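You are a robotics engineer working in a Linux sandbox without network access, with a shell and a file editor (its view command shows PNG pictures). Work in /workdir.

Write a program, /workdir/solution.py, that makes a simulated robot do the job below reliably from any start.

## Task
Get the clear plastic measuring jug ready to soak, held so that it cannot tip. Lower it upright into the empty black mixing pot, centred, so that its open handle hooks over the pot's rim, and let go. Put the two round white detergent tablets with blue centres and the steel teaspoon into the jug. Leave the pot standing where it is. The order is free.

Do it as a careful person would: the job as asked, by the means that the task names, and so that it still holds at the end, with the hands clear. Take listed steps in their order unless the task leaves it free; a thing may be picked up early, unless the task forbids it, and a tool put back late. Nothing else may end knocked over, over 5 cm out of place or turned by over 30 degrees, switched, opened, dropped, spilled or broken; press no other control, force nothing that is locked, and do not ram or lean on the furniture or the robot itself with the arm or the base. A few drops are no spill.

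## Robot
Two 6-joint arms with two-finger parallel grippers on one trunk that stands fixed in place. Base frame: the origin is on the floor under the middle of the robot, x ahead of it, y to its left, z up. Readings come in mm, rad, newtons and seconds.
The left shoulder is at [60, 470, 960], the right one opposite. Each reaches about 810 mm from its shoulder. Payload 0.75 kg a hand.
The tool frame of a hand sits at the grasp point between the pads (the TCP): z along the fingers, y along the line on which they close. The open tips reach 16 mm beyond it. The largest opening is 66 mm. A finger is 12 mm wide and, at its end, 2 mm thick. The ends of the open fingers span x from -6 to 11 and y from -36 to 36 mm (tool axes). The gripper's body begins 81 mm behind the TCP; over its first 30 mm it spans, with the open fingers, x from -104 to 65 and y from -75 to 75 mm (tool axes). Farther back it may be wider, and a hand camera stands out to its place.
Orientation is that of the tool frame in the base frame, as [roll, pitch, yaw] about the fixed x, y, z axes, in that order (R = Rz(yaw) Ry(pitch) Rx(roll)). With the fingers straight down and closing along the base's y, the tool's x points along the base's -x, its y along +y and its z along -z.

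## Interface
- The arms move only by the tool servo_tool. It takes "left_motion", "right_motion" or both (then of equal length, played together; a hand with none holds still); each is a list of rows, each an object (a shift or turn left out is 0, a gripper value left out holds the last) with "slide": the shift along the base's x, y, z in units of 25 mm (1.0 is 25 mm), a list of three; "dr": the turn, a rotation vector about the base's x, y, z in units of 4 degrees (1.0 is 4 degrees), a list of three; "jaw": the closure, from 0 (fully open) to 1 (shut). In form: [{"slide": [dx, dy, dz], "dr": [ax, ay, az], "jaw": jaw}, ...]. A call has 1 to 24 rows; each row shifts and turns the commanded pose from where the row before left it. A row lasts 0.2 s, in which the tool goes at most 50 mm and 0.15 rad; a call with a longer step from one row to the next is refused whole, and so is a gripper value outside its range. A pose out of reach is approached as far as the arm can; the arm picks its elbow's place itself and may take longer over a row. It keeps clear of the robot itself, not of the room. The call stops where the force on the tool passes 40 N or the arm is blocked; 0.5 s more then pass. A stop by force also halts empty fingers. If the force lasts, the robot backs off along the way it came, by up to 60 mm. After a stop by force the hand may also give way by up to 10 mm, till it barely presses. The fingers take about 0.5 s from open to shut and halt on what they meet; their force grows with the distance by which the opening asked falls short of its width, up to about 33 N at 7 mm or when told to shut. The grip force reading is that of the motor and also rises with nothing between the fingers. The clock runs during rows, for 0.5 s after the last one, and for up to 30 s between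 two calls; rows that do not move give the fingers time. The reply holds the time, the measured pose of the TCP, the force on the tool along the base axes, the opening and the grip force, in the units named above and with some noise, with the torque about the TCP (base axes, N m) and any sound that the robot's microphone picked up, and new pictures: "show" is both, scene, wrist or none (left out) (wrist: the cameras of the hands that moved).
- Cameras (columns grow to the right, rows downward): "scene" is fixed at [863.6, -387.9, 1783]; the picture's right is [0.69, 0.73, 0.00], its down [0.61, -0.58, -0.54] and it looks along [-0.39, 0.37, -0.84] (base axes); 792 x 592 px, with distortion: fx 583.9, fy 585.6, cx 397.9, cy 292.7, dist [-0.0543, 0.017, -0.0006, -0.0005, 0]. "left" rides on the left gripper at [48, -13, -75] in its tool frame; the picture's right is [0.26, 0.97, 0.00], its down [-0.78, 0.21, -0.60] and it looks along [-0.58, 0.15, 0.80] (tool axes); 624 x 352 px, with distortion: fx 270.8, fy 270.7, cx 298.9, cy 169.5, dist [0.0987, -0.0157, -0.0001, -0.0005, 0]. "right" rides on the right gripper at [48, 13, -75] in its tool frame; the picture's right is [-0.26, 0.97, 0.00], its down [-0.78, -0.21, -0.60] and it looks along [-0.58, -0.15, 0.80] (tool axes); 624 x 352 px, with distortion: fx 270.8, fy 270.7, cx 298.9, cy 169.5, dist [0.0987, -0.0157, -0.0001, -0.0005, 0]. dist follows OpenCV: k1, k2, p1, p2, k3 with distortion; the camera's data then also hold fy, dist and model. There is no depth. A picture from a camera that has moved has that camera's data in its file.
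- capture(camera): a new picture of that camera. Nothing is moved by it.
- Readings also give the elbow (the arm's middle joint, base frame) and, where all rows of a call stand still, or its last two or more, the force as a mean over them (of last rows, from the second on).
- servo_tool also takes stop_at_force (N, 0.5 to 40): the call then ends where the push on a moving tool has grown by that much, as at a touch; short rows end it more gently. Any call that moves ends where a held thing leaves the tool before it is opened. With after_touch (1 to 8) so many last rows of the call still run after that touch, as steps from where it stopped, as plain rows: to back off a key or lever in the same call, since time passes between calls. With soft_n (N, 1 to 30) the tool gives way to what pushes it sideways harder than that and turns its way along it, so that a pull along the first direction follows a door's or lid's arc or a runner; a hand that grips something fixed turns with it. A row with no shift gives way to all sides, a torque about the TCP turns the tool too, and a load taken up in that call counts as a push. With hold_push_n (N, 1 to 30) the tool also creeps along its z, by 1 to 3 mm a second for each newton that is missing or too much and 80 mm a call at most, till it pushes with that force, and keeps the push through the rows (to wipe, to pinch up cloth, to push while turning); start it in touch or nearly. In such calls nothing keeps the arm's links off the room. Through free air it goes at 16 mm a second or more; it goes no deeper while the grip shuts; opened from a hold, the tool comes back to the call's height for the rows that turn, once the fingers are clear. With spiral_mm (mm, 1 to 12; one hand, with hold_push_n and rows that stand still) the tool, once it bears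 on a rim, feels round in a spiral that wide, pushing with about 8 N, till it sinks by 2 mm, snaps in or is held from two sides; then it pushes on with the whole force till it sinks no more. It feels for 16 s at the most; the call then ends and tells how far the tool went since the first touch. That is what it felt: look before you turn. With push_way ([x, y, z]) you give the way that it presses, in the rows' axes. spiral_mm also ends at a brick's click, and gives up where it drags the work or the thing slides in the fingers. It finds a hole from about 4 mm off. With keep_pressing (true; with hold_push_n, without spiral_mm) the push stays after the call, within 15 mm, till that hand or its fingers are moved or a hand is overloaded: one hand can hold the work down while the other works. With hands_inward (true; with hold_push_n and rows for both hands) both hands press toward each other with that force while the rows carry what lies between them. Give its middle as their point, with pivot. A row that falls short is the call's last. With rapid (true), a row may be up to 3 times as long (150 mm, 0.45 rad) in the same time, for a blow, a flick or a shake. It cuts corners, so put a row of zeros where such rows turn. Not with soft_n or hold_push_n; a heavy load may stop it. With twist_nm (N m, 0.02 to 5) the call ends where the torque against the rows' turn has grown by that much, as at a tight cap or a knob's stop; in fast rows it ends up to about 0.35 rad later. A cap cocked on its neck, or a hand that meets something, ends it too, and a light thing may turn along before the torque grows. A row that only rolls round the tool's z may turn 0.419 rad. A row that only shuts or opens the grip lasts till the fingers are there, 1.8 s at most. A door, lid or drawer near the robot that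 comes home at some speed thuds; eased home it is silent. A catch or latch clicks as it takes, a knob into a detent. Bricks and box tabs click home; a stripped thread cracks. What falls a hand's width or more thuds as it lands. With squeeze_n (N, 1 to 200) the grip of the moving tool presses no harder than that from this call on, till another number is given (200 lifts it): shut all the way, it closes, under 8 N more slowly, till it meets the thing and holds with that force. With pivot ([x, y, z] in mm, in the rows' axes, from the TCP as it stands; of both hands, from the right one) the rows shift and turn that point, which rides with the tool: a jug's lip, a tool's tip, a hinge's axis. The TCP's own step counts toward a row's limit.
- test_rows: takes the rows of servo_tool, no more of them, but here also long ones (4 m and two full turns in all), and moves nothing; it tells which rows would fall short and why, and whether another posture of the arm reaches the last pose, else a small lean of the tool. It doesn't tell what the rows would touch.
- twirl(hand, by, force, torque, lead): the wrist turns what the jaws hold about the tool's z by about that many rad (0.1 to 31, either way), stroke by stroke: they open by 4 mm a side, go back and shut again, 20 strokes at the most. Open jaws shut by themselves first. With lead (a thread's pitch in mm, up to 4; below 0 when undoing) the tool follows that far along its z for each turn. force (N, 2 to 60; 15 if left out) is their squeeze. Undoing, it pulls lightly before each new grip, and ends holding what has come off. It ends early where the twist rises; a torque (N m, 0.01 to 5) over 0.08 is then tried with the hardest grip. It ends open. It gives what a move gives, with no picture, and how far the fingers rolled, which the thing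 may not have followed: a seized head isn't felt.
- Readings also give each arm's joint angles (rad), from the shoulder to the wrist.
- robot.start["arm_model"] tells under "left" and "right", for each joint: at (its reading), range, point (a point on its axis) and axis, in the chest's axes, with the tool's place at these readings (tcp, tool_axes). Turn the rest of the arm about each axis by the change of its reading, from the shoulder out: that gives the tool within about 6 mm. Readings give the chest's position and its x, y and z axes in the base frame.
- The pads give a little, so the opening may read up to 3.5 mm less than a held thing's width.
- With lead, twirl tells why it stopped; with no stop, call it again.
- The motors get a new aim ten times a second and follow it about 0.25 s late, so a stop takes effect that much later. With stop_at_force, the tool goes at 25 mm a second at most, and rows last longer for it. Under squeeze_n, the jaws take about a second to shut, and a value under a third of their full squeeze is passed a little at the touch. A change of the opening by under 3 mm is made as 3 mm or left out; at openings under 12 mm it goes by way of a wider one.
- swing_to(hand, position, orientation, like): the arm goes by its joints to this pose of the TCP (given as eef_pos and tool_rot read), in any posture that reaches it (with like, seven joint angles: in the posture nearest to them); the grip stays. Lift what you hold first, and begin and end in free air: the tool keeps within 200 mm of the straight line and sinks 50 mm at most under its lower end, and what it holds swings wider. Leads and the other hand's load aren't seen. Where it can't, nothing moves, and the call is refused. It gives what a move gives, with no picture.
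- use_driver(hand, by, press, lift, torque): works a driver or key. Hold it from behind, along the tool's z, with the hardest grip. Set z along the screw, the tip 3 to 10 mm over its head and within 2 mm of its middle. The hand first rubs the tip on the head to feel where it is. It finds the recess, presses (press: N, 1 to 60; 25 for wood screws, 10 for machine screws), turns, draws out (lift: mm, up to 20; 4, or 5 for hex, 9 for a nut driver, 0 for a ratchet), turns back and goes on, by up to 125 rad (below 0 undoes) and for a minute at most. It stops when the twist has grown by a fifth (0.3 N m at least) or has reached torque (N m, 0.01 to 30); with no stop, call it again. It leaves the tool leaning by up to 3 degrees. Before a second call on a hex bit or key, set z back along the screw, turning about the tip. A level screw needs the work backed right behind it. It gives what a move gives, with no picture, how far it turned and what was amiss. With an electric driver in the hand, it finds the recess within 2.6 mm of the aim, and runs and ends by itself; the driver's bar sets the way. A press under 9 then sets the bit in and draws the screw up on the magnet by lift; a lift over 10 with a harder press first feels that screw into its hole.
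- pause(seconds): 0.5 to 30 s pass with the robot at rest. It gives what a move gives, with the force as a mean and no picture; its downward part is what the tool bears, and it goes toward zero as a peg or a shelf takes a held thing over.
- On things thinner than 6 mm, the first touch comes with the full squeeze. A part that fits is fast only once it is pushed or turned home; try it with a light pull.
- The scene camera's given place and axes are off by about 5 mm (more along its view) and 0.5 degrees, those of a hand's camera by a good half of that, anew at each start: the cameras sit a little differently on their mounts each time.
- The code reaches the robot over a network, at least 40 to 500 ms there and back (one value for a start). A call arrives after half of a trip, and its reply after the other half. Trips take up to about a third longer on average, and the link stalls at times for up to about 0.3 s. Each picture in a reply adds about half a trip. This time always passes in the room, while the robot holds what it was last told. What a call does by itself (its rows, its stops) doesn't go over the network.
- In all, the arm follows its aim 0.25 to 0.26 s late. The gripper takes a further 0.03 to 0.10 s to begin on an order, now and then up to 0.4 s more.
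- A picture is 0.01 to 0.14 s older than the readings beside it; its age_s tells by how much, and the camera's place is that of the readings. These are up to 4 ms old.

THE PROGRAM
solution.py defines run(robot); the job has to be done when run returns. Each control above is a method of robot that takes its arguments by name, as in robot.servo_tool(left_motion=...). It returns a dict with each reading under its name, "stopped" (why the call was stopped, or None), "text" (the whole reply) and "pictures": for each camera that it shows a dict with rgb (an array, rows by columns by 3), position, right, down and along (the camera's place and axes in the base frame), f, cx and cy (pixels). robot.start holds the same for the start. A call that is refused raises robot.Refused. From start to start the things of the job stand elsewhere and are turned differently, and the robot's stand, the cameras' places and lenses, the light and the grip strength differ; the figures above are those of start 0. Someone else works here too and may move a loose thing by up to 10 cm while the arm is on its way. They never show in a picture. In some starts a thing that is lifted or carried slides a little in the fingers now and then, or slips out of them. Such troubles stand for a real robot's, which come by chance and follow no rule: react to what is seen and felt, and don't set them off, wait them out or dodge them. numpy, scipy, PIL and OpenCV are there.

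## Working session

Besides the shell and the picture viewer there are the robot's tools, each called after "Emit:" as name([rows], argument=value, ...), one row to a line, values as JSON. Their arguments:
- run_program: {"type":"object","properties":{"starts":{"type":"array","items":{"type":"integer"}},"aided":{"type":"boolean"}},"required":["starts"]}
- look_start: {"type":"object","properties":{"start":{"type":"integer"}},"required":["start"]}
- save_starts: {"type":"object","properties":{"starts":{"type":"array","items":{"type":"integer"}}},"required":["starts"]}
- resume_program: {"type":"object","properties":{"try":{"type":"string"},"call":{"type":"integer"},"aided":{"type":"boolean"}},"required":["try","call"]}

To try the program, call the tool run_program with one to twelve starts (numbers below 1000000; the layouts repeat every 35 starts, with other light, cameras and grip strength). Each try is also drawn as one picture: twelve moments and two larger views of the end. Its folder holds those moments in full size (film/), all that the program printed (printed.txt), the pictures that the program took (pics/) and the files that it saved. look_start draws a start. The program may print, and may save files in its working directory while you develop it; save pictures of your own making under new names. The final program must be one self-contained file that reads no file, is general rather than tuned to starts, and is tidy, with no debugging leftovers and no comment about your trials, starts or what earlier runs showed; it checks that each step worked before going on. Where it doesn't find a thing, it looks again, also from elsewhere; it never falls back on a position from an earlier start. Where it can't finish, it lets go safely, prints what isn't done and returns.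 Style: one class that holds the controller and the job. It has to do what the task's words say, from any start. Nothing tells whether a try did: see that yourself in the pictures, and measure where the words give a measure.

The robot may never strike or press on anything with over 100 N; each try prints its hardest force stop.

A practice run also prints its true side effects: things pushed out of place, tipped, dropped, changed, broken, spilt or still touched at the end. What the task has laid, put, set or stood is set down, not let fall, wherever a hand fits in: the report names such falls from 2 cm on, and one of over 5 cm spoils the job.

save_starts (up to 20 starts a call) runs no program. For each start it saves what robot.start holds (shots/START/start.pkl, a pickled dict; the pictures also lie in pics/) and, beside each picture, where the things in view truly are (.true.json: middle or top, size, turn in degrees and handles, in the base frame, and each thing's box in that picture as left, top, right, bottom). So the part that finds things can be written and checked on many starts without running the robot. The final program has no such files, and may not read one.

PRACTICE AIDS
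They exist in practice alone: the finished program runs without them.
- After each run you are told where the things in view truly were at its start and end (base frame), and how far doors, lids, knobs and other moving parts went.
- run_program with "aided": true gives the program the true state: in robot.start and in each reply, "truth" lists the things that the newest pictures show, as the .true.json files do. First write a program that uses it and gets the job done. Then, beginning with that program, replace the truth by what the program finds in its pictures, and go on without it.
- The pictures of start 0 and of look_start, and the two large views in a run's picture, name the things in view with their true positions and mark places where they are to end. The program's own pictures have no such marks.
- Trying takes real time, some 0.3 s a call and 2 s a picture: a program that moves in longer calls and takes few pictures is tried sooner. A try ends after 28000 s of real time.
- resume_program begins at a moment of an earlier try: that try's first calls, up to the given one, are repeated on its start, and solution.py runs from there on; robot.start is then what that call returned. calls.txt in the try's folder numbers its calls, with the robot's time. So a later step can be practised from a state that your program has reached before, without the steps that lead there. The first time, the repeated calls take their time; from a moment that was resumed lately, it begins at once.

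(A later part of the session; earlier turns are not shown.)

```bash
cd /workdir; cat src/c_vision.py
```

```text
# ---------------------------------------------------------------- pictures

DIRECTIONS = 12
CLEAR = {'jug': 0.53, 'pot': 0.53, 'tablet': 0.6, 'spoon': 0.6}    # least quality of a new find
FAINT = {'jug': 0.45, 'pot': 0.47, 'tablet': 0.5, 'spoon': 0.44}   # and of a thing found again


def make_view(picture):
    """A picture with its camera; `free` marks the pixels that may be used."""
    u, _, vt = np.linalg.svd(np.array([picture[k] for k in ('right', 'down', 'along')], float).T)
    rgb = np.asarray(picture['rgb'])
    light = np.log(rgb.astype(np.float32) + 40)
    free = np.zeros(rgb.shape[:2], np.uint8)
    free[4:-4, 4:-4] = 1
    return SimpleNamespace(
        eye=np.array(picture['position'], float), axes=u @ vt, free=free, bright=rgb.max(2) > 90,
        focal=np.array([picture['f'], picture.get('fy', picture['f'])], float),
        centre=np.array([picture['cx'], picture['cy']], float),
        radial=np.array(picture.get('dist', np.zeros(5)), float)[[0, 1, 4]],
        tones=np.dstack([light @ np.float32([0.3, 0.5, 0.2]), light[..., 2] - light[..., 0]]))


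def find_edges(view):
    """Adds maps of how much each pixel is a step or a line, one map for each direction."""
    y, x = np.mgrid[-8:9, -8:9]
    energy = []
    for a in np.arange(DIRECTIONS) * np.pi / DIRECTIONS:
        along, across = x * np.cos(a) + y * np.sin(a), y * np.cos(a) - x * np.sin(a)
        bell = np.exp(-0.5 * (along / 2.8) ** 2 - 0.5 * (across / 1.1) ** 2)
        step, line = bell * across, bell * (across ** 2 - np.average(across ** 2, weights=bell))
        energy.append(sum(cv2.filter2D(view.tones, -1, np.float32(k / np.linalg.norm(k))) ** 2
                          for k in (step, line)))
    energy = np.array(energy)
    lit = (view.free > 0) & view.bright
    plain = lit if lit.sum() > 2000 else view.free > 0
    grain = np.percentile(energy[:, plain][:, ::7], 30, axis=(0, 1))
    energy = energy @ np.float32(1 / (grain + 1e-6))
    view.edges = energy / (cv2.dilate(energy.max(0), np.ones((5, 5), np.uint8)) + 40) * view.free
    usual = cv2.blur(view.edges.mean(0), (11, 11))
    view.contrast = np.array([cv2.GaussianBlur(e, (0, 0), 1) - usual for e in view.edges]) * view.free
    return view


def project(view, points):
    x, y, depth = np.moveaxis((points - view.eye) @ view.axes, -1, 0)
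    depth = np.maximum(depth, 1.0)
    r = np.minimum((x * x + y * y) / (depth * depth), 2.5)
    k1, k2, k3 = view.radial
    scale = (1 + r * (k1 + r * (k2 + r * k3))) / depth
    return np.stack([x * scale, y * scale], -1) * view.focal + view.centre


def pixels(view, uv):
    """Row and column of the nearest pixels."""
    rows, columns = view.free.shape
    return (np.clip(uv[..., 1] + 0.5, 0, rows - 1).astype(int),
            np.clip(uv[..., 0] + 0.5, 0, columns - 1).astype(int))


def hide(view, corners):
    """Leaves out the part of the picture that a convex body covers."""
    share = np.linspace(0, 1, 8)[:, None, None, None]
    points = (corners[:, None] * share + corners * (1 - share)).reshape(-1, 3)
    points = points[(points - view.eye) @ view.axes[:, 2] > 8]
    if len(points):
        hull = cv2.convexHull(np.int32(np.clip(project(view, points), -9000, 9000)))
        cv2.fillConvexPoly(view.free, hull, 0)
        cv2.polylines(view.free, [hull], True, 0, 11)


def trace(view, outline, T):
    """The outline as the view sees it at T: points, normals in the picture, maps and weights."""
    middle, way, wide, thick, facing, weight = np.split(outline, [3, 6, 9, 12, 15], axis=1)
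    eye = apply(inverse(T), view.eye)
    points = middle
    for _ in range(3):
        side = np.cross(way, unit(points - eye))
        a, b = dot(wide, side), dot(thick, side)
        points = middle + (wide * a + thick * b) / (np.hypot(a, b) + 1e-9)
    faces_us = dot(facing, unit(eye - points)) >= 0.1 * dot(facing, facing)
    crosswise = norm(np.cross(way, unit(eye - middle))) > np.where(norm(wide) > 20, 0.5, 0.3)
    run = unit(project(view, apply(T, points + way)) - project(view, apply(T, points)))
    layer = np.rint(heading(run) * DIRECTIONS / np.pi).astype(int) % DIRECTIONS
    return apply(T, points), run[:, ::-1] * [-1, 1], layer, (weight * faces_us)[:, 0] * crosswise


def support(view, outline, T, nudges):
    """How well the picture's edges bear out the outline, for many poses near T."""
    points, _, layer, weight = trace(view, outline, T)
    moved = apply(nudged(shift(place(T)), nudges), points[weight > 0] - place(T))
    contrast = view.contrast[(layer[weight > 0], *pixels(view, project(view, moved)))]
    return contrast @ weight[weight > 0] / (weight.sum() + 1e-9)


def fit(views, outline, prior, spread, start):
    """Pulls an outline onto the edges. Gives its pose and the share of it that lies on edges."""
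    T = start
    for reach in (2.5, 2, 2, 1.4, 1.4, 1, 1, 1, 1):
        stiffness = np.diag((spread + 1e-6) ** -2.0)
        pull = stiffness @ difference(prior, T)
        borne = seen = whole = 0.0
        for view in views:
            points, normal, layer, weight = trace(view, outline, T)
            uv = project(view, points)
            whole += weight.sum()
            weight = weight * view.free[pixels(view, uv)]
            seen += weight.sum()
            steps = np.linspace(-3, 3, 13 + 2 * int(4 * reach)) * reach
            u, v = np.float32(uv[:, None] + steps[:, None] * normal[:, None]).transpose(2, 0, 1)
            rows, columns = view.free.shape
            strength = cv2.remap(view.edges.reshape(-1, columns), u,
                                 np.clip(v, 0, rows - 1) + np.float32(layer[:, None] * rows),
                                 cv2.INTER_LINEAR) ** 2 * np.exp(-0.5 * (steps / reach) ** 2)
            total = strength.sum(1) * (steps[1] - steps[0])
            weight = weight * total / (total + 0.25)
            borne += weight.sum()
            gap = strength @ steps / (strength.sum(1) + 1e-9)
            slope = np.hstack([10 * dot(project(view, points + 0.1 * e) - uv, normal)
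                               for e in (X, Y, Z)])
            slope = np.c_[slope, np.cross(points - place(T), slope)]
            weighted = slope.T * weight / (2 * reach) ** 2
            stiffness, pull = stiffness + weighted @ slope, pull + 1.5 * weighted @ gap
        T = nudged(T, np.linalg.solve(stiffness, pull))
    return T, borne / max(seen, 0.35 * whole, 1e-9)


def track(views, outline, prior, spread):
    """The best fit near the prior pose; spread holds six standard deviations."""
    spread = np.array(spread, float)
    middle = shift(outline[:, :3].mean(0))
    outline = np.c_[outline[:, :3] - place(middle), outline[:, 3:]]
    prior = prior @ middle
    draw = np.random.default_rng(0).normal
    nudges = draw(size=(5000, 6)) * spread
    for narrowing in (0.35, 0.15, 0.07, 0.03):
        merit = np.mean([support(view, outline, prior, nudges) for view in views], 0)
        merit -= 0.002 * norm(nudges / (spread + 1e-9)) ** 2
        best = nudges[np.argsort(-merit)[:40]]
        nudges = np.r_[best, np.repeat(best, 40, 0) + draw(size=(1600, 6)) * spread * narrowing]
    T, quality = max((fit(views, outline, prior, spread, nudged(prior, d))
                      for d in best[[0, 8, 30]]), key=lambda result: result[1])
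    return T @ inverse(middle), quality


def peaks(score, count, apart):
    """Indices of the highest local maxima of a map."""
    top = np.argwhere(score == cv2.dilate(score, np.ones((apart, apart), np.uint8)))
    return top[np.argsort(-score[tuple(top.T)])[:count]]


def tall_spots(view, outline):
    """Likely poses on the bench for a tall round thing."""
    step, tile = 4, 20
    xs, ys = (np.arange(low, high, step * tile) + step * tile / 2 for low, high in WORKSPACE)
    offsets = (np.arange(tile) - tile / 2) * step
    nudges = np.c_[grid(offsets, offsets), np.zeros((tile * tile, 4))]
    score = np.block([[support(view, outline, shift([x, y, BENCH]), nudges).reshape(tile, tile)
                       for y in ys] for x in xs])
    return [shift([*(np.min(WORKSPACE, 1) + step * index), BENCH]) for index in peaks(score, 4, 9)]


def flat_spots(view, name):
    """Likely poses for a tablet or the spoon, from small patches that stand out from the wood."""
    step = 2
    points = np.dstack(np.meshgrid(*(np.arange(low, high, step) for low, high in WORKSPACE),
                                   BENCH + (15 if name == 'tablet' else 7), indexing='ij'))
    where = pixels(view, project(view, points))
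    free = view.free[where] > 0
    light, blue = np.moveaxis(cv2.GaussianBlur(view.tones, (0, 0), 0.7)[where], -1, 0)
    disc = cv2.getStructuringElement(cv2.MORPH_ELLIPSE, (29, 29))
    paler = cv2.morphologyEx(np.where(free, blue, blue.max()), cv2.MORPH_TOPHAT, disc) * free
    if name == 'tablet':
        return [shift([*points[i, j, :2], BENCH]) for i, j in peaks(cv2.GaussianBlur(paler, (0, 0), 5), 14, 11)]
    darker = cv2.morphologyEx(np.where(free, light, light.min()), cv2.MORPH_BLACKHAT, disc) * free
    wood = blue - paler < np.percentile(blue[free], 10) + 0.13 if free.any() else free
    odd = np.clip(darker / 0.3 + paler / 0.15 - 0.2, 0, 1)
    bowl, handle = cv2.GaussianBlur(odd, (0, 0), 4), cv2.dilate(odd, np.ones((3, 3), np.uint8)) * wood
    spots = np.argwhere(bowl[::2, ::2] > 0.5) * 2
    turns = turn(Z, np.arange(0, 360, 4) * DEG)

    def mean(image, xs, ys):
        offsets = np.rint(apply(turns, grid(xs, ys, [0]))[..., :2] / step).astype(int) + 80
        padded = np.pad(image, 80)
        return sum(padded[spots[:, :1] + o[:, 0], spots[:, 1:] + o[:, 1]]
                   for o in offsets.swapaxes(0, 1)) / offsets.shape[1]

    along = np.arange(-110, -30, 12)
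    merit = (np.minimum(mean(handle, along, [0]), mean(odd, [-12, 0, 12], [-7, 0, 7]))
             - mean(odd, along, [-14, 14]) - 0.3 * mean(odd, [-128, 33], [0]))
    score, yaw = np.zeros_like(odd), np.zeros(odd.shape, int)
    score[tuple(spots.T)], yaw[tuple(spots.T)] = merit.max(1), merit.argmax(1)
    return [shift([*points[i, j, :2], BENCH]) @ turns[yaw[i, j]] @ shift(-47 * X)
            for i, j in peaks(score, 4, 15) if score[i, j] > 0.25]


def looks_like(view, name, T, if_hidden=False):
    """Whether the colours at T suit the thing: white for a tablet, shiny grey for the spoon."""
    def tones(points):
        where = pixels(view, project(view, apply(T, points)))
        return view.tones[where][view.free[where] > 0]

    c = circle(16)
    if name == 'tablet':
        inner, outer = tones(np.r_[12 * c, 15 * c] + 15 * Z), tones(34 * c)
    elif name == 'spoon':
        inner = tones(np.r_[c * [8, 5, 0], c * [16, 10, 0]] + [47, 0, 8])
        outer = tones(c * [90, 30, 0])
    else:
        return True
    if len(inner) < 12 or len(outer) < 3:
        return if_hidden
    paler = np.median(inner[:, 1]) - np.percentile(outer[:, 1], 25)
    if name == 'tablet':
        return paler > 0.12 and np.median(inner[:, 0]) > np.median(outer[:, 0]) + 0.05
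    return 0.03 < paler < 0.28 and np.ptp(inner[:, 0]) > 0.35


def found(name, outline, T, quality):
    return SimpleNamespace(name=name, outline=outline, pose=T, quality=quality)


def clearest_first(things):
    return sorted((thing for thing in things if thing.quality > CLEAR[thing.name]),
                  key=lambda thing: -thing.quality)


def search(view, name, fallen=False, last=None):
    """The things of this name that stand on the bench. Less proof will do where one was last."""
    outlines = [OUTLINES[name], UPTURNED[name]] if fallen else [OUTLINES[name]]
    if name in ('jug', 'pot'):
        spots = tall_spots(view, ROUND_JUG if name == 'jug' else OUTLINES[name])
    else:
        spots = flat_spots(view, name)
    yaws = {'jug': np.arange(0, 360, 6), 'spoon': np.arange(-6, 7, 2)}.get(name, np.zeros(1)) * DEG
    shifts = np.arange(-16, 17, 2) if fallen else np.arange(-8, 9, 2)
    nudges = grid(shifts, shifts, *[[0]] * 4)
    spread = np.array([6, 6, 4, 0.01, 0.01, 0.03 * (name in HANDLED)])
    things = []
    for spot, outline in itertools.product(spots, outlines):
        poses = spot @ turn(Z, yaws)
        merit = np.array([support(view, outline, T, nudges) for T in poses])
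        i, j = np.unravel_index(merit.argmax(), merit.shape)
        start = nudged(poses[i], nudges[j])
        T, quality = fit([view], outline, start, spread, start)
        quality += 0.08 * (last is not None and norm(place(T - last)) < 35)
        quality -= 0.1 * (outline is PLAIN_TABLET)
        if looks_like(view, name, T):
            things.append(found(name, outline, levelled(T), quality))
    return clearest_first(things)


def search_pot(view, pot, seat):
    """The jug, if it is seen in the pot: where it was let go, else however deep and straight."""
    points, _, _, weight = trace(view, pot_outline(16), pot)
    drawn = np.zeros_like(view.free)
    drawn[pixels(view, project(view, points[weight > 0]))] = 1
    free = view.free * (1 - cv2.dilate(drawn, np.ones((4, 4), np.uint8)))
    view = SimpleNamespace(**{**vars(view), 'free': free, 'contrast': view.contrast * free})
    if seat is not None:
        outline = jug_outside(place(seat)[2])
        quality = track([view], outline, pot @ seat, [2, 2, 2, 0.01, 0.01, 0.03])[1]
        if quality > FAINT['jug']:
            return [found('jug', outline, pot @ seat, 1.0)]
    nudges = np.c_[grid(*[np.arange(-9, 10, 3)] * 3), np.zeros((343, 3))]
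    things = []
    for height, askew in ((27, 0.03), (30, 0.1), (55, 0.12), (85, 0.12)):
        outline = jug_outside(height)
        poses = pot @ turn(Z, np.arange(0, 360, 6) * DEG) @ shift([4, 0, height])
        likeliest = max(poses, key=lambda T: support(view, outline, T, nudges).max())
        T, quality = track([view], outline, likeliest, [5, 5, 8, askew, askew, 0.06])
        base = place(inverse(pot) @ T)
        if norm(base[:2]) < 22 and base[2] > 14:
            things.append(found('jug', outline, T, quality - askew / 2))
    return clearest_first(things)
```

```bash
cd /workdir; cat src/d_arm.py
```

```text
# ---------------------------------------------------------------- arm and hand

UPPER_ARM, FOREARM, HAND = 305.9, 300.0, 199.7
LIMB = 48.0                                  # half the thickness of the forearm
REACH = 572.0                                # how far the wrist goes from the shoulder with ease
STRAIGHT = 0.85                              # with the elbow bent less, friction reads as a high force
LOWEST = np.array([-2.0, -1.5, 0.24, -2.6, 0.3, -3.0])
HIGHEST = np.array([2.0, 1.38, 2.7, 2.6, 2.16, 3.0])
SAG = np.array([0, -10, -10, 0, 6, 0]) / 1000        # how far the joints trail their aim at rest
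FRICTION = np.array([2, 16, 7, 4, 5, 3]) / 1000      # and how much more when they move
TIP = np.array([3.3, 0, 16])                 # midway between the fingertips, in tool axes
RAIL = grid([-38, 0, 38], range(-75, 76, 25), [-81, -105])      # the two bars of the gripper's body
HOUSING = grid([-104, -82, -60], [-28, 0, 28], [-81, -120])


def attitude(azimuth, tilt, roll):
    """Fingers tilted from straight down toward the azimuth; at no roll the camera is beneath."""
    return turn(Z, azimuth) @ turn(Y, -np.asarray(tilt)) @ np.diag([-1.0, 1, -1, 1]) @ turn(Z, roll)


def to_joints(shoulder, T):
    """Swing, lift of the upper arm, bend of the elbow and the three angles of the wrist."""
    wrist = apply(T, -HAND * Z) - shoulder
    d = np.clip(norm(wrist), 50, UPPER_ARM + FOREARM - 1e-3)
    lift = (np.arctan2(norm(wrist[..., :2]), wrist[..., 2])
            - np.arccos((UPPER_ARM ** 2 + d * d - FOREARM ** 2) / (2 * UPPER_ARM * d)))
    bend = np.arccos((d * d - UPPER_ARM ** 2 - FOREARM ** 2) / (2 * UPPER_ARM * FOREARM))
    M = turn(Y, -lift - bend) @ turn(Z, -heading(wrist)) @ T
    return np.stack([heading(wrist), lift, bend, heading(M[..., 2]), lean(M),
                     np.arctan2(M[..., 2, 1], -M[..., 2, 0])], -1)


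def to_frames(shoulder, q):
    """Poses of the elbow and of the tool."""
    elbow = shift(shoulder) @ turn(Z, q[..., 0]) @ turn(Y, q[..., 1]) @ shift(UPPER_ARM * Z)
    wrist = elbow @ turn(Y, q[..., 2]) @ shift(FOREARM * Z)
    return elbow, wrist @ turn(Z, q[..., 3]) @ turn(Y, q[..., 4]) @ turn(Z, q[..., 5]) @ shift(HAND * Z)


def elbow_at(shoulder, T):
    return place(to_frames(shoulder, to_joints(shoulder, T))[0])


def slack(shoulder, T):
    """How far the joints are from their limits at T; below zero if it cannot be reached."""
    q = to_joints(shoulder, T)
    return np.minimum(q - LOWEST, HIGHEST - q).min(-1)


def pulled_in(shoulder, T, *like):
    """T, drawn level toward the shoulder till it is in easy reach, or in as easy as `like` is."""
    reach = max([REACH] + [norm(apply(other, -HAND * Z) - shoulder) + 3 for other in like])
    wrist = apply(T, -HAND * Z) - shoulder
    level = wrist * [1, 1, 0]
    excess = norm(level) - np.sqrt(np.maximum(min(reach, 600) ** 2 - wrist[..., 2] ** 2, 1e4))
    return shift(-unit(level) * np.maximum(excess, 0)[..., None]) @ T


def finger_parts(opening):
    """Corners of the convex parts of both fingers, in tool axes."""
    blade = [[8, 0, 16], [-2, 0, 16], [8, 3, 16], [20, 26, -40], [-21, 5, -40], [-21, 26, -40],
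             [-27, 6, -58], [22, 32, -56]]
    root = [[31, 4, -48], [27, 27, -50], [33, 4, -62], [28, 30, -62], [0, 6, -62], [0, 6, -48]]
    return [(part + opening / 2 * Y) * [1, side, 1] for part in (blade, root) for side in (-1, 1)]


def hand_points(opening):
    """Points spread over the fingers, the gripper's body and the camera, in tool axes."""
    z = np.linspace(16, -74, 13)
    x_low, x_high, y_low, y_high = (np.interp(-z, [-16, 40, 55], ends) for ends in (
        [-1.4, -22, -33], [8, 20, 33], [0, 5.7, 5], [3, 26, 32]))
    fingers = [np.c_[x, side * (y + opening / 2), z]
               for x in (x_low, x_high) for y in (y_low, y_high) for side in (-1, 1)]
    return np.concatenate([*fingers, RAIL, HOUSING, grid([45, 65], [-32, 0, 32], [-66, -95]),
                           *(44 * circle(8) - back * Z for back in (130, 165, HAND))])


def rod_gap(points, a, b):
    """Distance of points from the line between a and b."""
    share = np.clip(dot(points - a, b - a) / dot(b - a, b - a), 0, 1)
    return norm(points - a - share * (b - a))


def drum_gap(points, foot, radius, height, taper):
    """Distance of points from an upright drum that narrows downward; below zero inside it."""
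    over = points[..., 2] - foot[2] - height
    out = norm(points[..., :2] - foot[:2]) - radius - taper * np.minimum(over, 0)
    return np.hypot(np.maximum(out, 0), np.maximum(over, 0)) + np.minimum(np.maximum(out, over), 0)


DRUMS = {                                    # x, radius and height of drums that hold each thing
    'pot': [(0, 79, POT_HEIGHT)],
    'jug': [(0, 60, JUG_HEIGHT), (-50, 22, JUG_HEIGHT), (82, 20, 138)],
    'tablet': [(0, 20, 17)],
    'spoon': [(55, 16, 11), (38, 15, 11), (10, 6, 13), (-15, 6, 10), (-40, 6, 6), (-63, 7, 6)],
}
BODIES = {                                   # points that stand for each thing when it is held
    'jug': np.r_[50 * circle(12), 56 * circle(8) + 90 * Z, HANDLE[::2] + 5 * X],
    'tablet': np.r_[20 * circle(8), 20 * circle(8) + 16 * Z],
    'spoon': np.r_[spoon_middle(np.linspace(-70, 70, 11)), [[47, 15, 8], [47, -15, 8]]],
}
OPENING = {'jug': 40.0, 'tablet': 64.0, 'spoon': 26.0}       # of the fingers as they come down
HELD_OPENING = {'jug': (1.0, 12), 'tablet': (12, 44), 'spoon': (0.5, 16)}


def rim_grasps():
    """Tool poses, in the jug's frame, that pinch its wall with the camera on top.

    The fingers go no deeper than their lower edges can follow the curve of the wall.
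    """
    angle, side, tilt, depth = grid(range(0, 360, 6), [-1, 1], range(24, 58, 3), [13, 25]).T
    off_spout = np.abs(angle - 6 * side - 180) > 44
    angle, tilt = angle * DEG, tilt * DEG
    corner, slope = 4.7 * np.sin(tilt), np.tan(tilt + 20 * DEG)
    depth = np.clip(46 / slope - corner, 12, depth)
    ahead = np.minimum(0.375 * (depth + corner) * slope, 19)
    tip = np.stack([-ahead ** 2 / 232, side * ahead, -depth], -1)
    poses = (turn(Z, angle) @ shift([58.5, 0, JUG_HEIGHT]) @ turn(Y, 3.8 * DEG) @ shift(tip)
             @ attitude(side * np.pi / 2, tilt, np.pi) @ shift(-TIP))
    return np.unique(poses[off_spout], axis=0)


def tablet_grasps():
    """Tool poses that take a tablet by its sides, a little past its middle or, at need, short of it."""
    short, azimuth, tilt, roll = grid([0, 1], range(0, 360, 10), range(0, 58, 3), [0, 180]).T
    tip = np.where(short[:, None], [-3, 0, 8], np.outer(5 * np.sin(tilt * DEG), X) + 6 * Z)
    poses = turn(Z, azimuth * DEG) @ shift(tip) @ attitude(0, tilt * DEG, roll * DEG) @ shift(-TIP)
    return poses[tilt >= 36 * short]


def spoon_grasps():
    """Tool poses that pinch the spoon's neck by its edges, with the fingertips on the bench."""
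    cant, azimuth, tilt, roll = grid(range(-45, 46, 3), [0, 180], range(0, 46, 5), [0, 180]).T * DEG
    R = turn(X, cant) @ attitude(azimuth, tilt, roll)
    neck = spoon_middle(np.where(azimuth == 0, -12 + 20 * np.abs(cant), 6))
    lowest = apply(R, grid([-4.7, 4.7], [-6, 6], [0]))[..., 2].min(-1)
    bite = (neck[:, 2] + lowest) / -R[:, 2, 2]
    return shift(neck) @ R @ shift(bite[:, None] * Z - TIP)


def spoon_presses():
    """Tool poses in which the shut fingertips rest on the spoon's bowl or on its handle."""
    x, azimuth, tilt, roll = grid([47, -52], range(0, 360, 10), range(0, 55, 6), [0, 180]).T
    tip = np.c_[x, 0 * x, 3 + 4.7 * np.sin(tilt * DEG)]
    return shift(tip) @ attitude(azimuth * DEG, tilt * DEG, roll * DEG) @ shift(-TIP)


def mouth_floor(points, margin=11):
    """The lowest height that points may take when they are lowered into or beside the jug."""
    r = norm(points[..., :2]) + margin
    return np.where(r < 57, np.maximum(36, (r - 48) * JUG_HEIGHT / 9),
                    np.where(r < 103 + 2 * margin, JUG_HEIGHT + margin, 20))


def shortfall(value, wanted):
    return np.maximum(wanted - value, 0)


def strain(shoulder, *poses):
    """The cost of taking all these poses; 1000 or more if one is out of reach."""
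    q = np.array([to_joints(shoulder, T) for T in poses])
    room, bend = np.minimum(q - LOWEST, HIGHEST - q).min((0, -1)), q[..., 2].min(0)
    return (300 * shortfall(room, 0.35) ** 2 + 1000 * (room < 0.02)
            + 300 * shortfall(bend, STRAIGHT) ** 2 + 500 * shortfall(bend, 0.58))


GRASPS = {'jug': rim_grasps(), 'tablet': tablet_grasps(), 'spoon': spoon_grasps()}
PRESSES = spoon_presses()
```

```bash
cd /workdir; head -c 29000 src/e_job.py
```

```text
# ---------------------------------------------------------------- controller and job

SEAT = (21.0, 33.0)      # lowest and highest that the jug's base comes to rest above the pot's
OFF_CENTRE = 4.0         # with the jug this far toward its handle, its spout has as much room
OVER_RIM = POT_HEIGHT + 27
SKIM = 30.0              # how high the jug is carried where nothing is in its way
RELAY = 120.0            # the cost of setting the jug down for the other hand
AWKWARD = 330.0          # the cost from which a thing is dragged rather than grasped
ROUNDS = 18


def carried(jug, pot, offset, spin):
    """The jug's pose at this offset from the pot, turned by so much from how it stands."""
    return shift(place(pot.pose) + offset) @ turn(Z, spin) @ shift(-place(jug.pose)) @ jug.pose


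def cheapest(options):
    return min(options, key=lambda option: option[0], default=(np.inf, None, None))


def feasible(plan):
    if plan.cost > 1000:
        raise RuntimeError('no hand can take the jug to the pot')
    return plan


def laden_hand(grip):
    """Points on the hand and on the jug that it holds, in tool axes."""
    return np.r_[hand_points(4), apply(grip, BODIES['jug'])]


class SoakJob:
    """A step that fails raises RuntimeError; the job then makes things safe, looks and tries anew."""

    def __init__(self, robot):
        self.robot = robot
        self.reading = robot.start
        self.things = []
        self.seat = None                     # the jug's pose in the pot's frame, once it is there
        self.left_at = None                  # the same, as measured when the jug was let go
        self.pot_afar = None                 # the pot's pose as the scene camera sees it
        self.jug_side = None                 # from the pot to where the jug first stood
        self.midst = None                    # the middle of the small things, as they first lay
        self.lowerings = 0                   # how often the jug has been taken to the pot
        self.visits = []                     # arm and place, whenever a hand went for a thing
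        self.vain_looks = []                 # name and place, whenever a hand found nothing there
        self.tried = []                      # tool poses of the grasps that have been tried
        self.fallen = set()                  # names of the things that may have fallen
        self.left_to_do = {'tablet': 2, 'spoon': 1}
        self.arms = [self.make_arm(side) for side in ('left', 'right')]
        self.scene_eye = np.array(robot.start['pictures']['scene']['position'], float)

    # ------------------------------------------------------------ moving

    def make_arm(self, side):
        start = self.robot.start
        shoulder = (np.array(start['chest position'])
                    + np.array(start['arm_model'][side]['point'][1]) @ np.array(start['chest axes']))
        arm = SimpleNamespace(side=side, shoulder=shoulder, held=None, grip=None, taken_at=None,
                              pot=None, home=shift(shoulder + [240, 0, 200]) @ attitude(0, 0, 0))
        arm.aim, arm.trail, arm.drag = self.tool(arm), np.zeros(6), np.zeros(6)
        arm.camera = self.camera_mount(arm, start['pictures'][side])
        return arm

    def other(self, arm):
        return self.arms[arm is self.arms[0]]

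    def tool(self, arm):
        roll, pitch, yaw = self.reading[arm.side + '_tool_rot']
        return (shift(self.reading[arm.side + '_eef_pos'])
                @ turn(Z, yaw) @ turn(Y, pitch) @ turn(X, roll))

    def opening(self, arm):
        return self.reading[arm.side + '_width']

    def joints(self, arm):
        return to_joints(arm.shoulder, self.tool(arm))

    def send(self, arm, rows, **options):
        """Plays the rows. Tells why they were stopped, if they were."""
        for first in range(0, len(rows), 24):
            try:
                self.reading = self.robot.servo_tool(
                    **{arm.side + '_motion': rows[first:first + 24]}, **options)
                stopped = self.reading['stopped']
            except self.robot.Refused as refusal:
                stopped = f'a move was refused: {refusal}'
            if stopped:
                arm.drag = np.zeros(6)
                arm.aim = self.aim_for(arm, self.joints(arm))
                return stopped
        return None

    def set_fingers(self, arm, opening, squeeze=200):
        stopped = self.send(arm, [{'jaw': 1 - opening / 66}, {}], squeeze_n=squeeze)
        if stopped:
            raise RuntimeError(stopped)

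    def aim_for(self, arm, q):
        """The pose to command so that the soft joints come to rest at these angles."""
        return nudged(to_frames(arm.shoulder, q + SAG + FRICTION * arm.drag)[1], arm.trail)

    def rows_along(self, arm, path):
        """Rows that lead through a list of joint angles."""
        before, rows = self.joints(arm), []
        for q in path:
            arm.drag = np.clip(arm.drag + (q - before) / 0.003, -1, 1)
            before, aim = q, self.aim_for(arm, q)
            d = difference(aim, arm.aim)
            count = int(max(norm(d[:3]) / 48, norm(d[3:]) / 0.145)) + 1
            rows += [{'slide': (d[:3] / 25 / count).tolist(),
                      'dr': (d[3:] / (4 * DEG) / count).tolist()}] * count
            arm.aim = aim
        return rows

    def follow(self, arm, path, learn=0.7):
        """Runs through joint angles, and learns how far the tool trails its aim."""
        for _ in range(6):
            stopped = self.send(arm, self.rows_along(arm, path))
            if not stopped or 'force' not in stopped or self.joints(arm)[2] > STRAIGHT:
                break
            path = path[norm(path - self.joints(arm)).argmin():]
        if stopped or 'leant on' in self.reading['text']:
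            raise RuntimeError(stopped or f'the {arm.side} arm touches something')
        miss = difference(to_frames(arm.shoulder, path[-1])[1], self.tool(arm))
        arm.trail = arm.trail + learn * miss
        if norm(miss[:3]) > 30 or norm(miss[3:]) > 10 * DEG:
            raise RuntimeError(f'the {arm.side} hand has not got where it was sent')

    def paced(self, arm, path, pace):
        """The same path of joint angles, in steps of at most `pace` mm, with gentle ends."""
        poses = to_frames(arm.shoulder, path)[1]
        steps = np.array([difference(b, a) for a, b in zip(poses, poses[1:])])
        lengths = [norm(steps[:, :3]), 300 * norm(steps[:, 3:]), 120 * norm(np.diff(path, axis=0))]
        way = np.r_[0, np.cumsum(np.max(lengths, 0) + 1e-6)]
        count = int(way[-1] / pace) + 3
        speed = np.minimum(np.minimum(np.arange(count) + 0.7, count - 0.3 - np.arange(count)), 2.7)
        at = np.cumsum(speed) / speed.sum() * way[-1]
        return np.stack([np.interp(at, way, angles) for angles in path.T], -1)

    def go_through(self, arm, poses, pace):
        if slack(arm.shoulder, poses[-1]) < -0.04:
            raise RuntimeError('a pose is out of reach')
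        path = to_joints(arm.shoulder, np.array([self.tool(arm), *poses]))
        self.follow(arm, self.paced(arm, path, pace))

    def glide(self, arm, goal, pace, within):
        """Moves the tool straight to the goal, and corrects until it is within so many mm."""
        start, trail = self.tool(arm), arm.trail
        steps = np.linspace(0, 1, 9)[1:, None] * difference(goal, start)
        self.go_through(arm, nudged(start, steps), pace)
        misses = []
        while True:
            d = difference(goal, self.tool(arm))
            misses.append(max(norm(d[:3]), 120 * norm(d[3:])))
            if misses[-1] < within or len(misses) > 6:
                return
            if len(misses) > 2 and min(misses[-2:]) > max(0.85 * misses[-3], 3.5):
                arm.trail = trail            # something bears the hand: do not press on
                return self.ease(arm)
            self.follow(arm, [to_joints(arm.shoulder, goal)])

    def approach(self, arm, goal, pace, within):
        """Glides to a goal where the hand is to touch nothing."""
        self.glide(arm, goal, pace, within)
        if norm(place(self.tool(arm) - goal)) > 9:
            raise RuntimeError(f'something is in the way of the {arm.side} hand')

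    def ease(self, arm):
        """Stops pressing, and stays."""
        self.follow(arm, [self.joints(arm)], learn=0)

    def feel_down(self, arm, goal, highest, lowest, firm):
        """Lowers the tool to where it is borne, between two heights reckoned from the goal.

        It counts as borne once it stays `firm` mm above its aim.
        """
        height = place(self.tool(arm) - goal)[2]
        while height > lowest - firm:
            height -= 2
            step = shift(height * Z) @ goal
            self.follow(arm, [to_joints(arm.shoulder, step)], learn=0.3 * (height > highest))
            if place(self.tool(arm) - step)[2] > firm + shortfall(highest, height + firm):
                break
        self.ease(arm)

    def rise(self, arm, by):
        lifts = shift(np.linspace(0, by, 7)[1:, None] * Z)
        self.go_through(arm, pulled_in(arm.shoulder, lifts @ self.tool(arm), self.tool(arm)), 14)

    def low_route(self, arm, goal):
        """Tool poses that take a held thing straight across the bench, no higher than it must."""
        ends = np.array([self.tool(arm), goal])
        poses = to_frames(arm.shoulder, np.linspace(*to_joints(arm.shoulder, ends), 20))[1]
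        line = np.linspace(*place(ends @ arm.grip), 20)
        line[:, 2] = min(line[[0, -1], 2])
        lifts = shift(np.arange(0, 300, 12)[:, None, None] * Z)
        poses = pulled_in(arm.shoulder, lifts @ shift(line - place(poses @ arm.grip)) @ poses, *ends)
        barred = self.spare_room(arm, poses, goal, 45) < 0
        least = np.max(barred[:-1] * np.arange(1, len(lifts))[:, None], 0)
        least = np.max([least, np.r_[0, least[:-1]], np.r_[least[1:], 0]], 0)
        least = np.minimum(np.maximum.accumulate(least), np.maximum.accumulate(least[::-1])[::-1])
        return poses[least, range(len(line))]

    def routes(self, arm, goal):
        """Lists of tool poses by which the hand may go to the goal, the lowest first."""
        if arm.held:
            yield self.low_route(arm, goal)
        for level in np.arange(BENCH, BENCH + 400, 30):
            yield [pulled_in(arm.shoulder, shift(shortfall(place(T)[2], level) * Z) @ T, T)
                   for T in (self.tool(arm), goal)]

    def travel(self, arm, goal):
        """Takes the hand to the goal by the first route that keeps clear, else by the clearest."""
        options = []
        for route in self.routes(arm, goal):
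            q = to_joints(arm.shoulder, np.array([self.tool(arm), *route, goal]))
            q[1:-1] = np.clip(q[1:-1], LOWEST + 0.03, HIGHEST - 0.03)
            path = np.concatenate([np.linspace(a, b, 2 + int(12 * norm(b - a)))
                                   for a, b in zip(q, q[1:])])
            poses = to_frames(arm.shoulder, path)[1]
            room = self.spare_room(arm, poses, goal, 24 if arm.held else 45).min()
            options.append((room, path))
            if room > -3:
                break
        path = max(options, key=lambda option: option[0])[1]
        self.follow(arm, self.paced(arm, path, 30 if arm.held else 36))

    def away(self, arm):
        return norm(place(self.tool(arm) - arm.home)) > 40

    def park(self, arm):
        if self.away(arm):
            self.travel(arm, arm.home)

    # ------------------------------------------------------------ room to move

    def thing(self, name):
        return next((thing for thing in self.things if thing.name == name), None)

    def body(self, arm):
        """Points on the hand and on what it holds, in tool axes."""
        held = [apply(arm.grip, BODIES[arm.held.name])] if arm.held else []
        return np.concatenate([hand_points(self.opening(arm)), *held])

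    def arm_gap(self, arm, T, points):
        """Distance of points from an arm whose tool is at T."""
        wrist, body, tip = apply(T, [[0, 0, -HAND], [-20, 0, -110], TIP])
        return np.minimum.reduce([rod_gap(points, elbow_at(arm.shoulder, T), wrist) - LIMB,
                                  rod_gap(points, wrist, tip) - LIMB, norm(points - body) - 110])

    def gap(self, arm, points, but=()):
        """For each set of points, its least distance from the things and from the other arm."""
        gaps = [self.arm_gap(self.other(arm), self.tool(self.other(arm)), points)]
        for thing in self.things:
            if not any(thing is t for t in (arm.held, *but)):
                taper = 0.12 * (thing.name == 'pot')
                gaps += [drum_gap(points, apply(thing.pose, x * X), radius, height, taper)
                         for x, radius, height in DRUMS[thing.name]]
        return np.min([gap.min(-1) for gap in gaps], 0)

    def clearance(self, arm, poses, points, but=(), bench=BENCH):
        """For each tool pose, the room round the forearm and round points given in tool axes."""
        forearm = np.linspace(elbow_at(arm.shoulder, poses), apply(poses, -HAND * Z), 9, axis=-2)
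        points = apply(poses, points)
        return np.minimum.reduce([self.gap(arm, points, but), self.gap(arm, forearm) - LIMB,
                                  points[..., 2].min(-1) - bench])

    def spare_room(self, arm, poses, goal, wanted):
        """How much more room than wanted there is on the way; less is wanted near its ends."""
        points = self.body(arm)
        for T in (self.tool(arm), goal):
            wanted = np.minimum(wanted, self.clearance(arm, T, points) + norm(place(poses - T)) / 4)
        return self.clearance(arm, poses, points) - wanted

    def effort(self, arm, poses, start):
        """A measure of how far the joints turn between two poses."""
        return norm(to_joints(arm.shoulder, poses) - to_joints(arm.shoulder, start))

    # ------------------------------------------------------------ seeing

    def camera_mount(self, arm, picture):
        """The camera's pose in tool axes, corrected by where it sees the fingertips."""
        view, T = find_edges(make_view(picture)), self.tool(arm)
        spread = [7] * 3 + [0.004] * 3
        fingers, quality = track([view], finger_outline(self.opening(arm)), T, spread)
        camera = shift(view.eye - (place(fingers - T) if quality > 0.65 else 0))
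        camera[:3, :3] = view.axes
        return inverse(T) @ camera

    def look(self, viewer=None):
        """A view from an arm's camera, or from the scene camera, with the robot masked out."""
        name = viewer.side if viewer else 'scene'
        view = make_view(self.robot.capture(camera=name)['pictures'][name])
        for arm in self.arms:
            T = self.tool(arm)
            if arm is viewer:
                view.eye = place(T @ arm.camera)
            else:
                around = grid([-35, 35], [-35, 35], [-35, 35])
                wrist = apply(T, around - HAND * Z)
                hide(view, np.r_[elbow_at(arm.shoulder, T) + around, wrist])
                hide(view, np.r_[apply(T, grid([-35, 55], [-75, 75], [-75])), wrist])
                hide(view, apply(T, HOUSING))
            for part in finger_parts(self.opening(arm)):
                hide(view, apply(T, part))
        return find_edges(view)

    def viewpoints(self, arm, target, distance, aim):
        """Tool poses from which the hand's camera sees the target, with their sights and costs."""
        azimuth, tilt, roll = grid(range(-75, 76, 15), range(-24, 73, 8), range(-150, 181, 30)).T * DEG
        R = attitude(heading(target - arm.shoulder) + azimuth, tilt, roll)
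        sights = apply(R, arm.camera[:3, :3] @ unit(np.array(aim, float)))
        poses = shift(target - distance * sights - apply(R, place(arm.camera))) @ R
        keep = (slack(arm.shoulder, poses) > 0.1) & (sights[:, 2] < -0.1)
        room = self.clearance(arm, poses[keep], self.body(arm)[::3])
        keep[keep] = room > 20
        if not keep.any():
            raise RuntimeError('the hand cannot look there')
        costs = shortfall(room[room > 20], 60) ** 2 / 10 + strain(arm.shoulder, poses[keep]) / 2
        return poses[keep], sights[keep], costs

    def go_and_look(self, arm, target, distance, like, seen=(), steep=40):
        """Looks down at the target from a pose that is much like the given one."""
        poses, sights, costs = self.viewpoints(arm, target, distance, (0, -0.12, 1))
        lines = target - sights[:, None] * np.linspace(40, distance, 8)[:, None]
        costs += (shortfall(self.gap(arm, lines, seen), 30) + steep * (1 + sights[:, 2])
                  + 15 * self.effort(arm, poses, like))
        self.set_fingers(arm, 66)
        self.travel(arm, poses[costs.argmin()])
        return self.look(arm)

    def refind(self, view, thing, prior, off, askew):
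        """The thing's pose in a view, if it is about `off` mm from where it was expected."""
        for wide, least in ((off, FAINT), (2 * off, CLEAR)):
            spread = [wide, wide, min(wide, 8), askew, askew, (askew + 0.02) * (thing.name in HANDLED)]
            T, quality = track([view], thing.outline, prior, spread)
            if (quality > least[thing.name] and norm(place(T - prior)) < 10 + 2.5 * off
                    and (quality > 0.7 or looks_like(view, thing.name, T, if_hidden=True))):
                return T
        return None

    def bench_views(self):
        """Views of the bench: first the scene camera's, then the hands' from several places."""
        for arm in self.arms:
            self.park(arm)
        yield self.look()
        for x, inward in ((560, 330), (420, 430), (680, 250), (520, 120)):
            for arm in self.arms:
                target = np.array([x, arm.shoulder[1] - inward * np.sign(arm.shoulder[1]), BENCH])
                yield self.go_and_look(arm, target, 400, arm.home, self.things)
                self.park(arm)

    def small_things(self):
        return [thing for thing in self.things if thing.name in self.left_to_do]

    def count(self, name):
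        return sum(thing.name == name for thing in self.things)

    def note(self, name, things, most=1):
        """Adds the found things that are not known yet, up to so many of the kind."""
        for thing in things:
            thing.quality -= 0.08 * sum(what == name and norm(at - place(thing.pose)) < 40
                                        for what, at in self.vain_looks)
        for thing in clearest_first(things):
            apart = {name: 34, 'pot': 75 * (name != 'jug')}
            if self.count(name) < most and all(
                    norm(place(thing.pose - known.pose)[:2]) >= apart.get(known.name, 0)
                    for known in self.things):
                self.things.append(thing)

    def anchor(self, view, pot):
        """Shifts a view so that it sees the pot where the pot is known to be."""
        T = self.refind(view, pot, pot.pose, 20, 0.04)
        if T is not None:
            view.eye = view.eye + apply(pot.pose - T, POT_HEIGHT / 2 * Z) * [1, 1, 0]

    def survey(self, needed):
        """Finds everything anew, and keeps looking while one of the needed things is missing."""
        self.things, self.seat = [], None
        for arm in self.arms:
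            arm.pot = None
        for view in self.bench_views():
            if self.thing('pot'):
                self.anchor(view, self.thing('pot'))
            else:
                self.note('pot', search(view, 'pot', last=self.pot_afar))
            pot = self.thing('pot')
            if pot and not self.thing('jug'):
                beside = [jug for jug in search(view, 'jug') if norm(place(jug.pose - pot.pose)) > 100]
                inside = search_pot(view, pot.pose, self.left_at) if self.lowerings else []
                self.note('jug', clearest_first(beside + inside))
                jug = self.thing('jug')
                if jug and jug.outline is not OUTLINES['jug']:
                    self.seat = inverse(pot.pose) @ jug.pose
            if pot:
                self.pot_afar = pot.pose
                hide(view, apply(pot.pose, np.r_[60 * circle(12), 77 * circle(12) + POT_HEIGHT * Z]))
            for name, most in (('tablet', 2), ('spoon', 1)):
                self.note(name, search(view, name, name in self.fallen), most)
            if self.midst is None and self.small_things():
                self.midst = np.mean([place(thing.pose) for thing in self.small_things()], 0)
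            if all(self.count(name) >= n for name, n in {'pot': 1, 'jug': 1, **needed}.items()):
                return

    # ------------------------------------------------------------ taking and letting go

    def failures(self, thing, arms):
        """How often these arms have gone for a thing where it still lies."""
        return sum(any(arm is a for a in arms) and norm(at - place(thing.pose)) < 30
                   for arm, at in self.visits)

    def grasp_costs(self, arm, thing, drag=None):
        """The grasps of a thing that the arm can reach, or the presses to drag it by, with costs."""
        grasps, hand = GRASPS[thing.name], hand_points(OPENING[thing.name])
        if drag is not None:
            grasps, hand = PRESSES, hand_points(0)
        elif thing.outline is UPTURNED['spoon']:     # its handle is off the bench further back
            grasps = shift(-28 * X) @ grasps
        poses = thing.pose @ grasps
        costs = strain(arm.shoulder, poses, poses @ shift(-60 * Z))
        grasps, poses, costs = grasps[costs < 1000], poses[costs < 1000], costs[costs < 1000]
        gap = np.minimum.reduce([
            self.clearance(arm, poses, hand, [thing], bench=0),
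            *(self.clearance(arm, poses @ shift(-back * Z), hand_points(66), [thing], bench=0) + 2
              for back in (25, 45, 70)),
            apply(grasps, hand[hand[:, 2] < -50])[..., 2].min(-1) + 4])
        if thing.name == 'jug':
            gap = np.minimum(gap, rod_gap(apply(grasps, hand), HANDLE[0], HANDLE[6]).min(-1) - 6)
        if drag is not None:
            gap = np.minimum(gap, self.clearance(arm, shift(drag) @ poses, hand, [thing], bench=0))
            costs += strain(arm.shoulder, shift(drag) @ poses)
        costs += shortfall(gap, 18) ** 2 / 3 + 25 * shortfall(gap, 10) + 1000 * (gap < 3)
        sight = unit(place(thing.pose) - place(poses @ shift(-26 * Z) @ arm.camera))
        costs += 150 * shortfall(-sight[:, 2], 0.5) * (thing.name == 'spoon')
        costs += 100 * self.failures(thing, [arm])
        for T in self.tried:
            costs += 15 * (norm(place(poses - T)) < 30) * (self.effort(arm, poses, T) < 0.3)
        return grasps, costs + 2 * self.effort(arm, poses, self.tool(arm))

    def size_up(self, arm, thing, grasp):
        """Takes a first look at a thing from the hand that is to grasp it."""
        self.visits.append((arm, place(thing.pose)))
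        middle = apply(thing.pose, BODIES[thing.name]).mean(0)
        around = [thing, self.thing('pot')] if self.seat is not None and thing.name == 'jug' else [thing]
        view = self.go_and_look(arm, middle, 300 if thing.name == 'jug' else 220,
                                thing.pose @ grasp, around)
        self.follow_up(view, thing, 14, 0.04)

    def follow_up(self, view, thing, off, askew):
        T = self.refind(view, thing, thing.pose, off, askew)
        if T is None:
            if thing.name in self.left_to_do:
                self.vain_looks.append((thing.name, place(thing.pose)))
            raise RuntimeError(f'the {thing.name} is not where it was')
        self.realign(thing, T)

    def realign(self, thing, T):
        """Takes T as the thing's pose. All else shifts with it, as the error is the viewer's."""
        top = DRUMS[thing.name][0][2] * Z
        error = shift(apply(T, top) - apply(thing.pose, top))
        for other in self.things:
            other.pose = T if other is thing else error @ other.pose
        if thing.name == 'pot' and self.seat is not None:
            self.thing('jug').pose = T @ self.seat

    def close_in(self, arm, thing, grasp, far, near):
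        """Brings the open fingers to within `near` mm of the grasp, looking again as they come."""
        self.tried.append(thing.pose @ grasp)
        self.travel(arm, thing.pose @ grasp @ shift(-far * Z))
        self.follow_up(self.look(arm), thing, 7, 0.025)
        for _ in range(3):
            before = thing.pose @ grasp
            self.approach(arm, before @ shift(-near * Z), 12, 2.5)
            self.follow_up(self.look(arm), thing, 3, 0.012)
            if norm(apply(thing.pose @ grasp, TIP) - apply(before, TIP)) < 5:
                break
        self.set_fingers(arm, OPENING[thing.name])

    def holds(self, arm):
        low, high = HELD_OPENING[arm.held.name]
        return low < self.opening(arm) < high

    def check_grip(self, arm):
        if not self.holds(arm):
            raise RuntimeError(f'the {arm.held.name} is not in the fingers')

    def grip(self, arm, thing, grasp):
        self.set_fingers(arm, 0, 18 if thing.name == 'tablet' else 200)
        arm.held, arm.grip, arm.taken_at = thing, inverse(grasp), self.tool(arm)
        self.check_grip(arm)

    def let_go(self, arm):
        self.set_fingers(arm, min(self.opening(arm) + (8 if self.opening(arm) > 20 else 15), 66))
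        arm.held = None

    def put_back(self, arm):
        """Sets what the hand holds down where it was taken."""
        above = shift(14 * Z) @ arm.taken_at
        if norm(place(self.tool(arm) - arm.taken_at)[:2]) > 30:
            if arm.held.name == 'jug':
                start, end = self.tool(arm) @ arm.grip, above @ arm.grip
                level = max(place(start)[2], place(end)[2] + OVER_RIM - 10)
                self.go_through(arm, self.arch(arm, arm.grip, start, end, level), 16)
            else:
                self.rise(arm, 20 + 2 * shortfall(self.clearance(arm, self.tool(arm), self.body(arm)), 10))
                self.travel(arm, pulled_in(arm.shoulder, shift(20 * Z) @ above, above))
        self.glide(arm, above, 8, 4)
        self.feel_down(arm, arm.taken_at, 10, -8, 4)
        arm.held.pose = self.tool(arm) @ arm.grip
        self.let_go(arm)

    def make_safe(self):
        """Empties the hands and draws them back."""
        self.fallen |= {arm.held.name for arm in self.arms if arm.held}
        for arm in sorted(self.arms, key=lambda arm: arm.held is not None):
            for _ in range(3):
                if arm.held and self.holds(arm):
                    self.attempt(self.put_back, arm)
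            if arm.held or self.opening(arm) < 10:
                self.attempt(self.let_go, arm)
            if self.away(arm):
                self.attempt(self.rise, arm, 70)
                self.attempt(self.park, arm)

    def attempt(self, step, *arguments):
        """Runs a step. Gives its result, or None if it failed."""
        try:
            return step(*arguments)
        except (RuntimeError, self.robot.Refused) as trouble:
            print('Trouble:', trouble)
            return None

    # ------------------------------------------------------------ the jug

    def arch(self, arm, grip, start, end, level):
        """Tool poses that take the upright jug up to a level, across and down to its end pose."""
        a, b = place(start), place(end)
        corners = [a, [*a[:2], level], [*b[:2], level], b]
        points = np.concatenate([np.linspace(p, q, 10) for p, q in zip(corners, corners[1:])])
        spins = np.clip(np.linspace(-1, 2, 30), 0, 1) * difference(end, start)[5]
        poses = shift(points) @ turn(Z, spins) @ shift(-a) @ start @ inverse(grip)
        return pulled_in(arm.shoulder, poses, poses[0], poses[-1])

    def jug_route(self, plan, grip):
        """The way of the hand in two parts: low over the bench as far as is safe, then higher."""
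        arm, jug = plan.arm, self.thing('jug')
        taken, goal = jug.pose @ inverse(grip), carried(jug, self.thing('pot'), plan.offset, plan.spin)
        way = np.linspace(0, 1, 25)[:, None] * place(goal - jug.pose) * [1, 1, 0]
        low = pulled_in(arm.shoulder, shift(way + SKIM * Z) @ taken, taken)
        free = self.clearance(arm, low, laden_hand(grip), [jug], bench=0) > 35
        low = low[:max(np.cumprod(free).sum(), 1)]
        return low, self.arch(arm, grip, low[-1] @ grip, goal, place(goal)[2])

    def can_carry(self, plan):
        grip = inverse(plan.grasp)
        low, high = self.jug_route(plan, grip)
        path = np.r_[low, high]
        room = self.clearance(plan.arm, high, laden_hand(grip), [self.thing('jug')])
        wanted = min(8 if plan.offset[2] > POT_HEIGHT else 25, room[0] - 1)
        return (slack(plan.arm.shoulder, path).min() > 0 and room.min() > wanted
                and np.abs(np.diff(to_joints(plan.arm.shoulder, path), axis=0)).max() < 1)

    def easiest_carry(self, arm, offset):
        """The plan by which an arm takes the jug to this offset from the pot and lowers it
```

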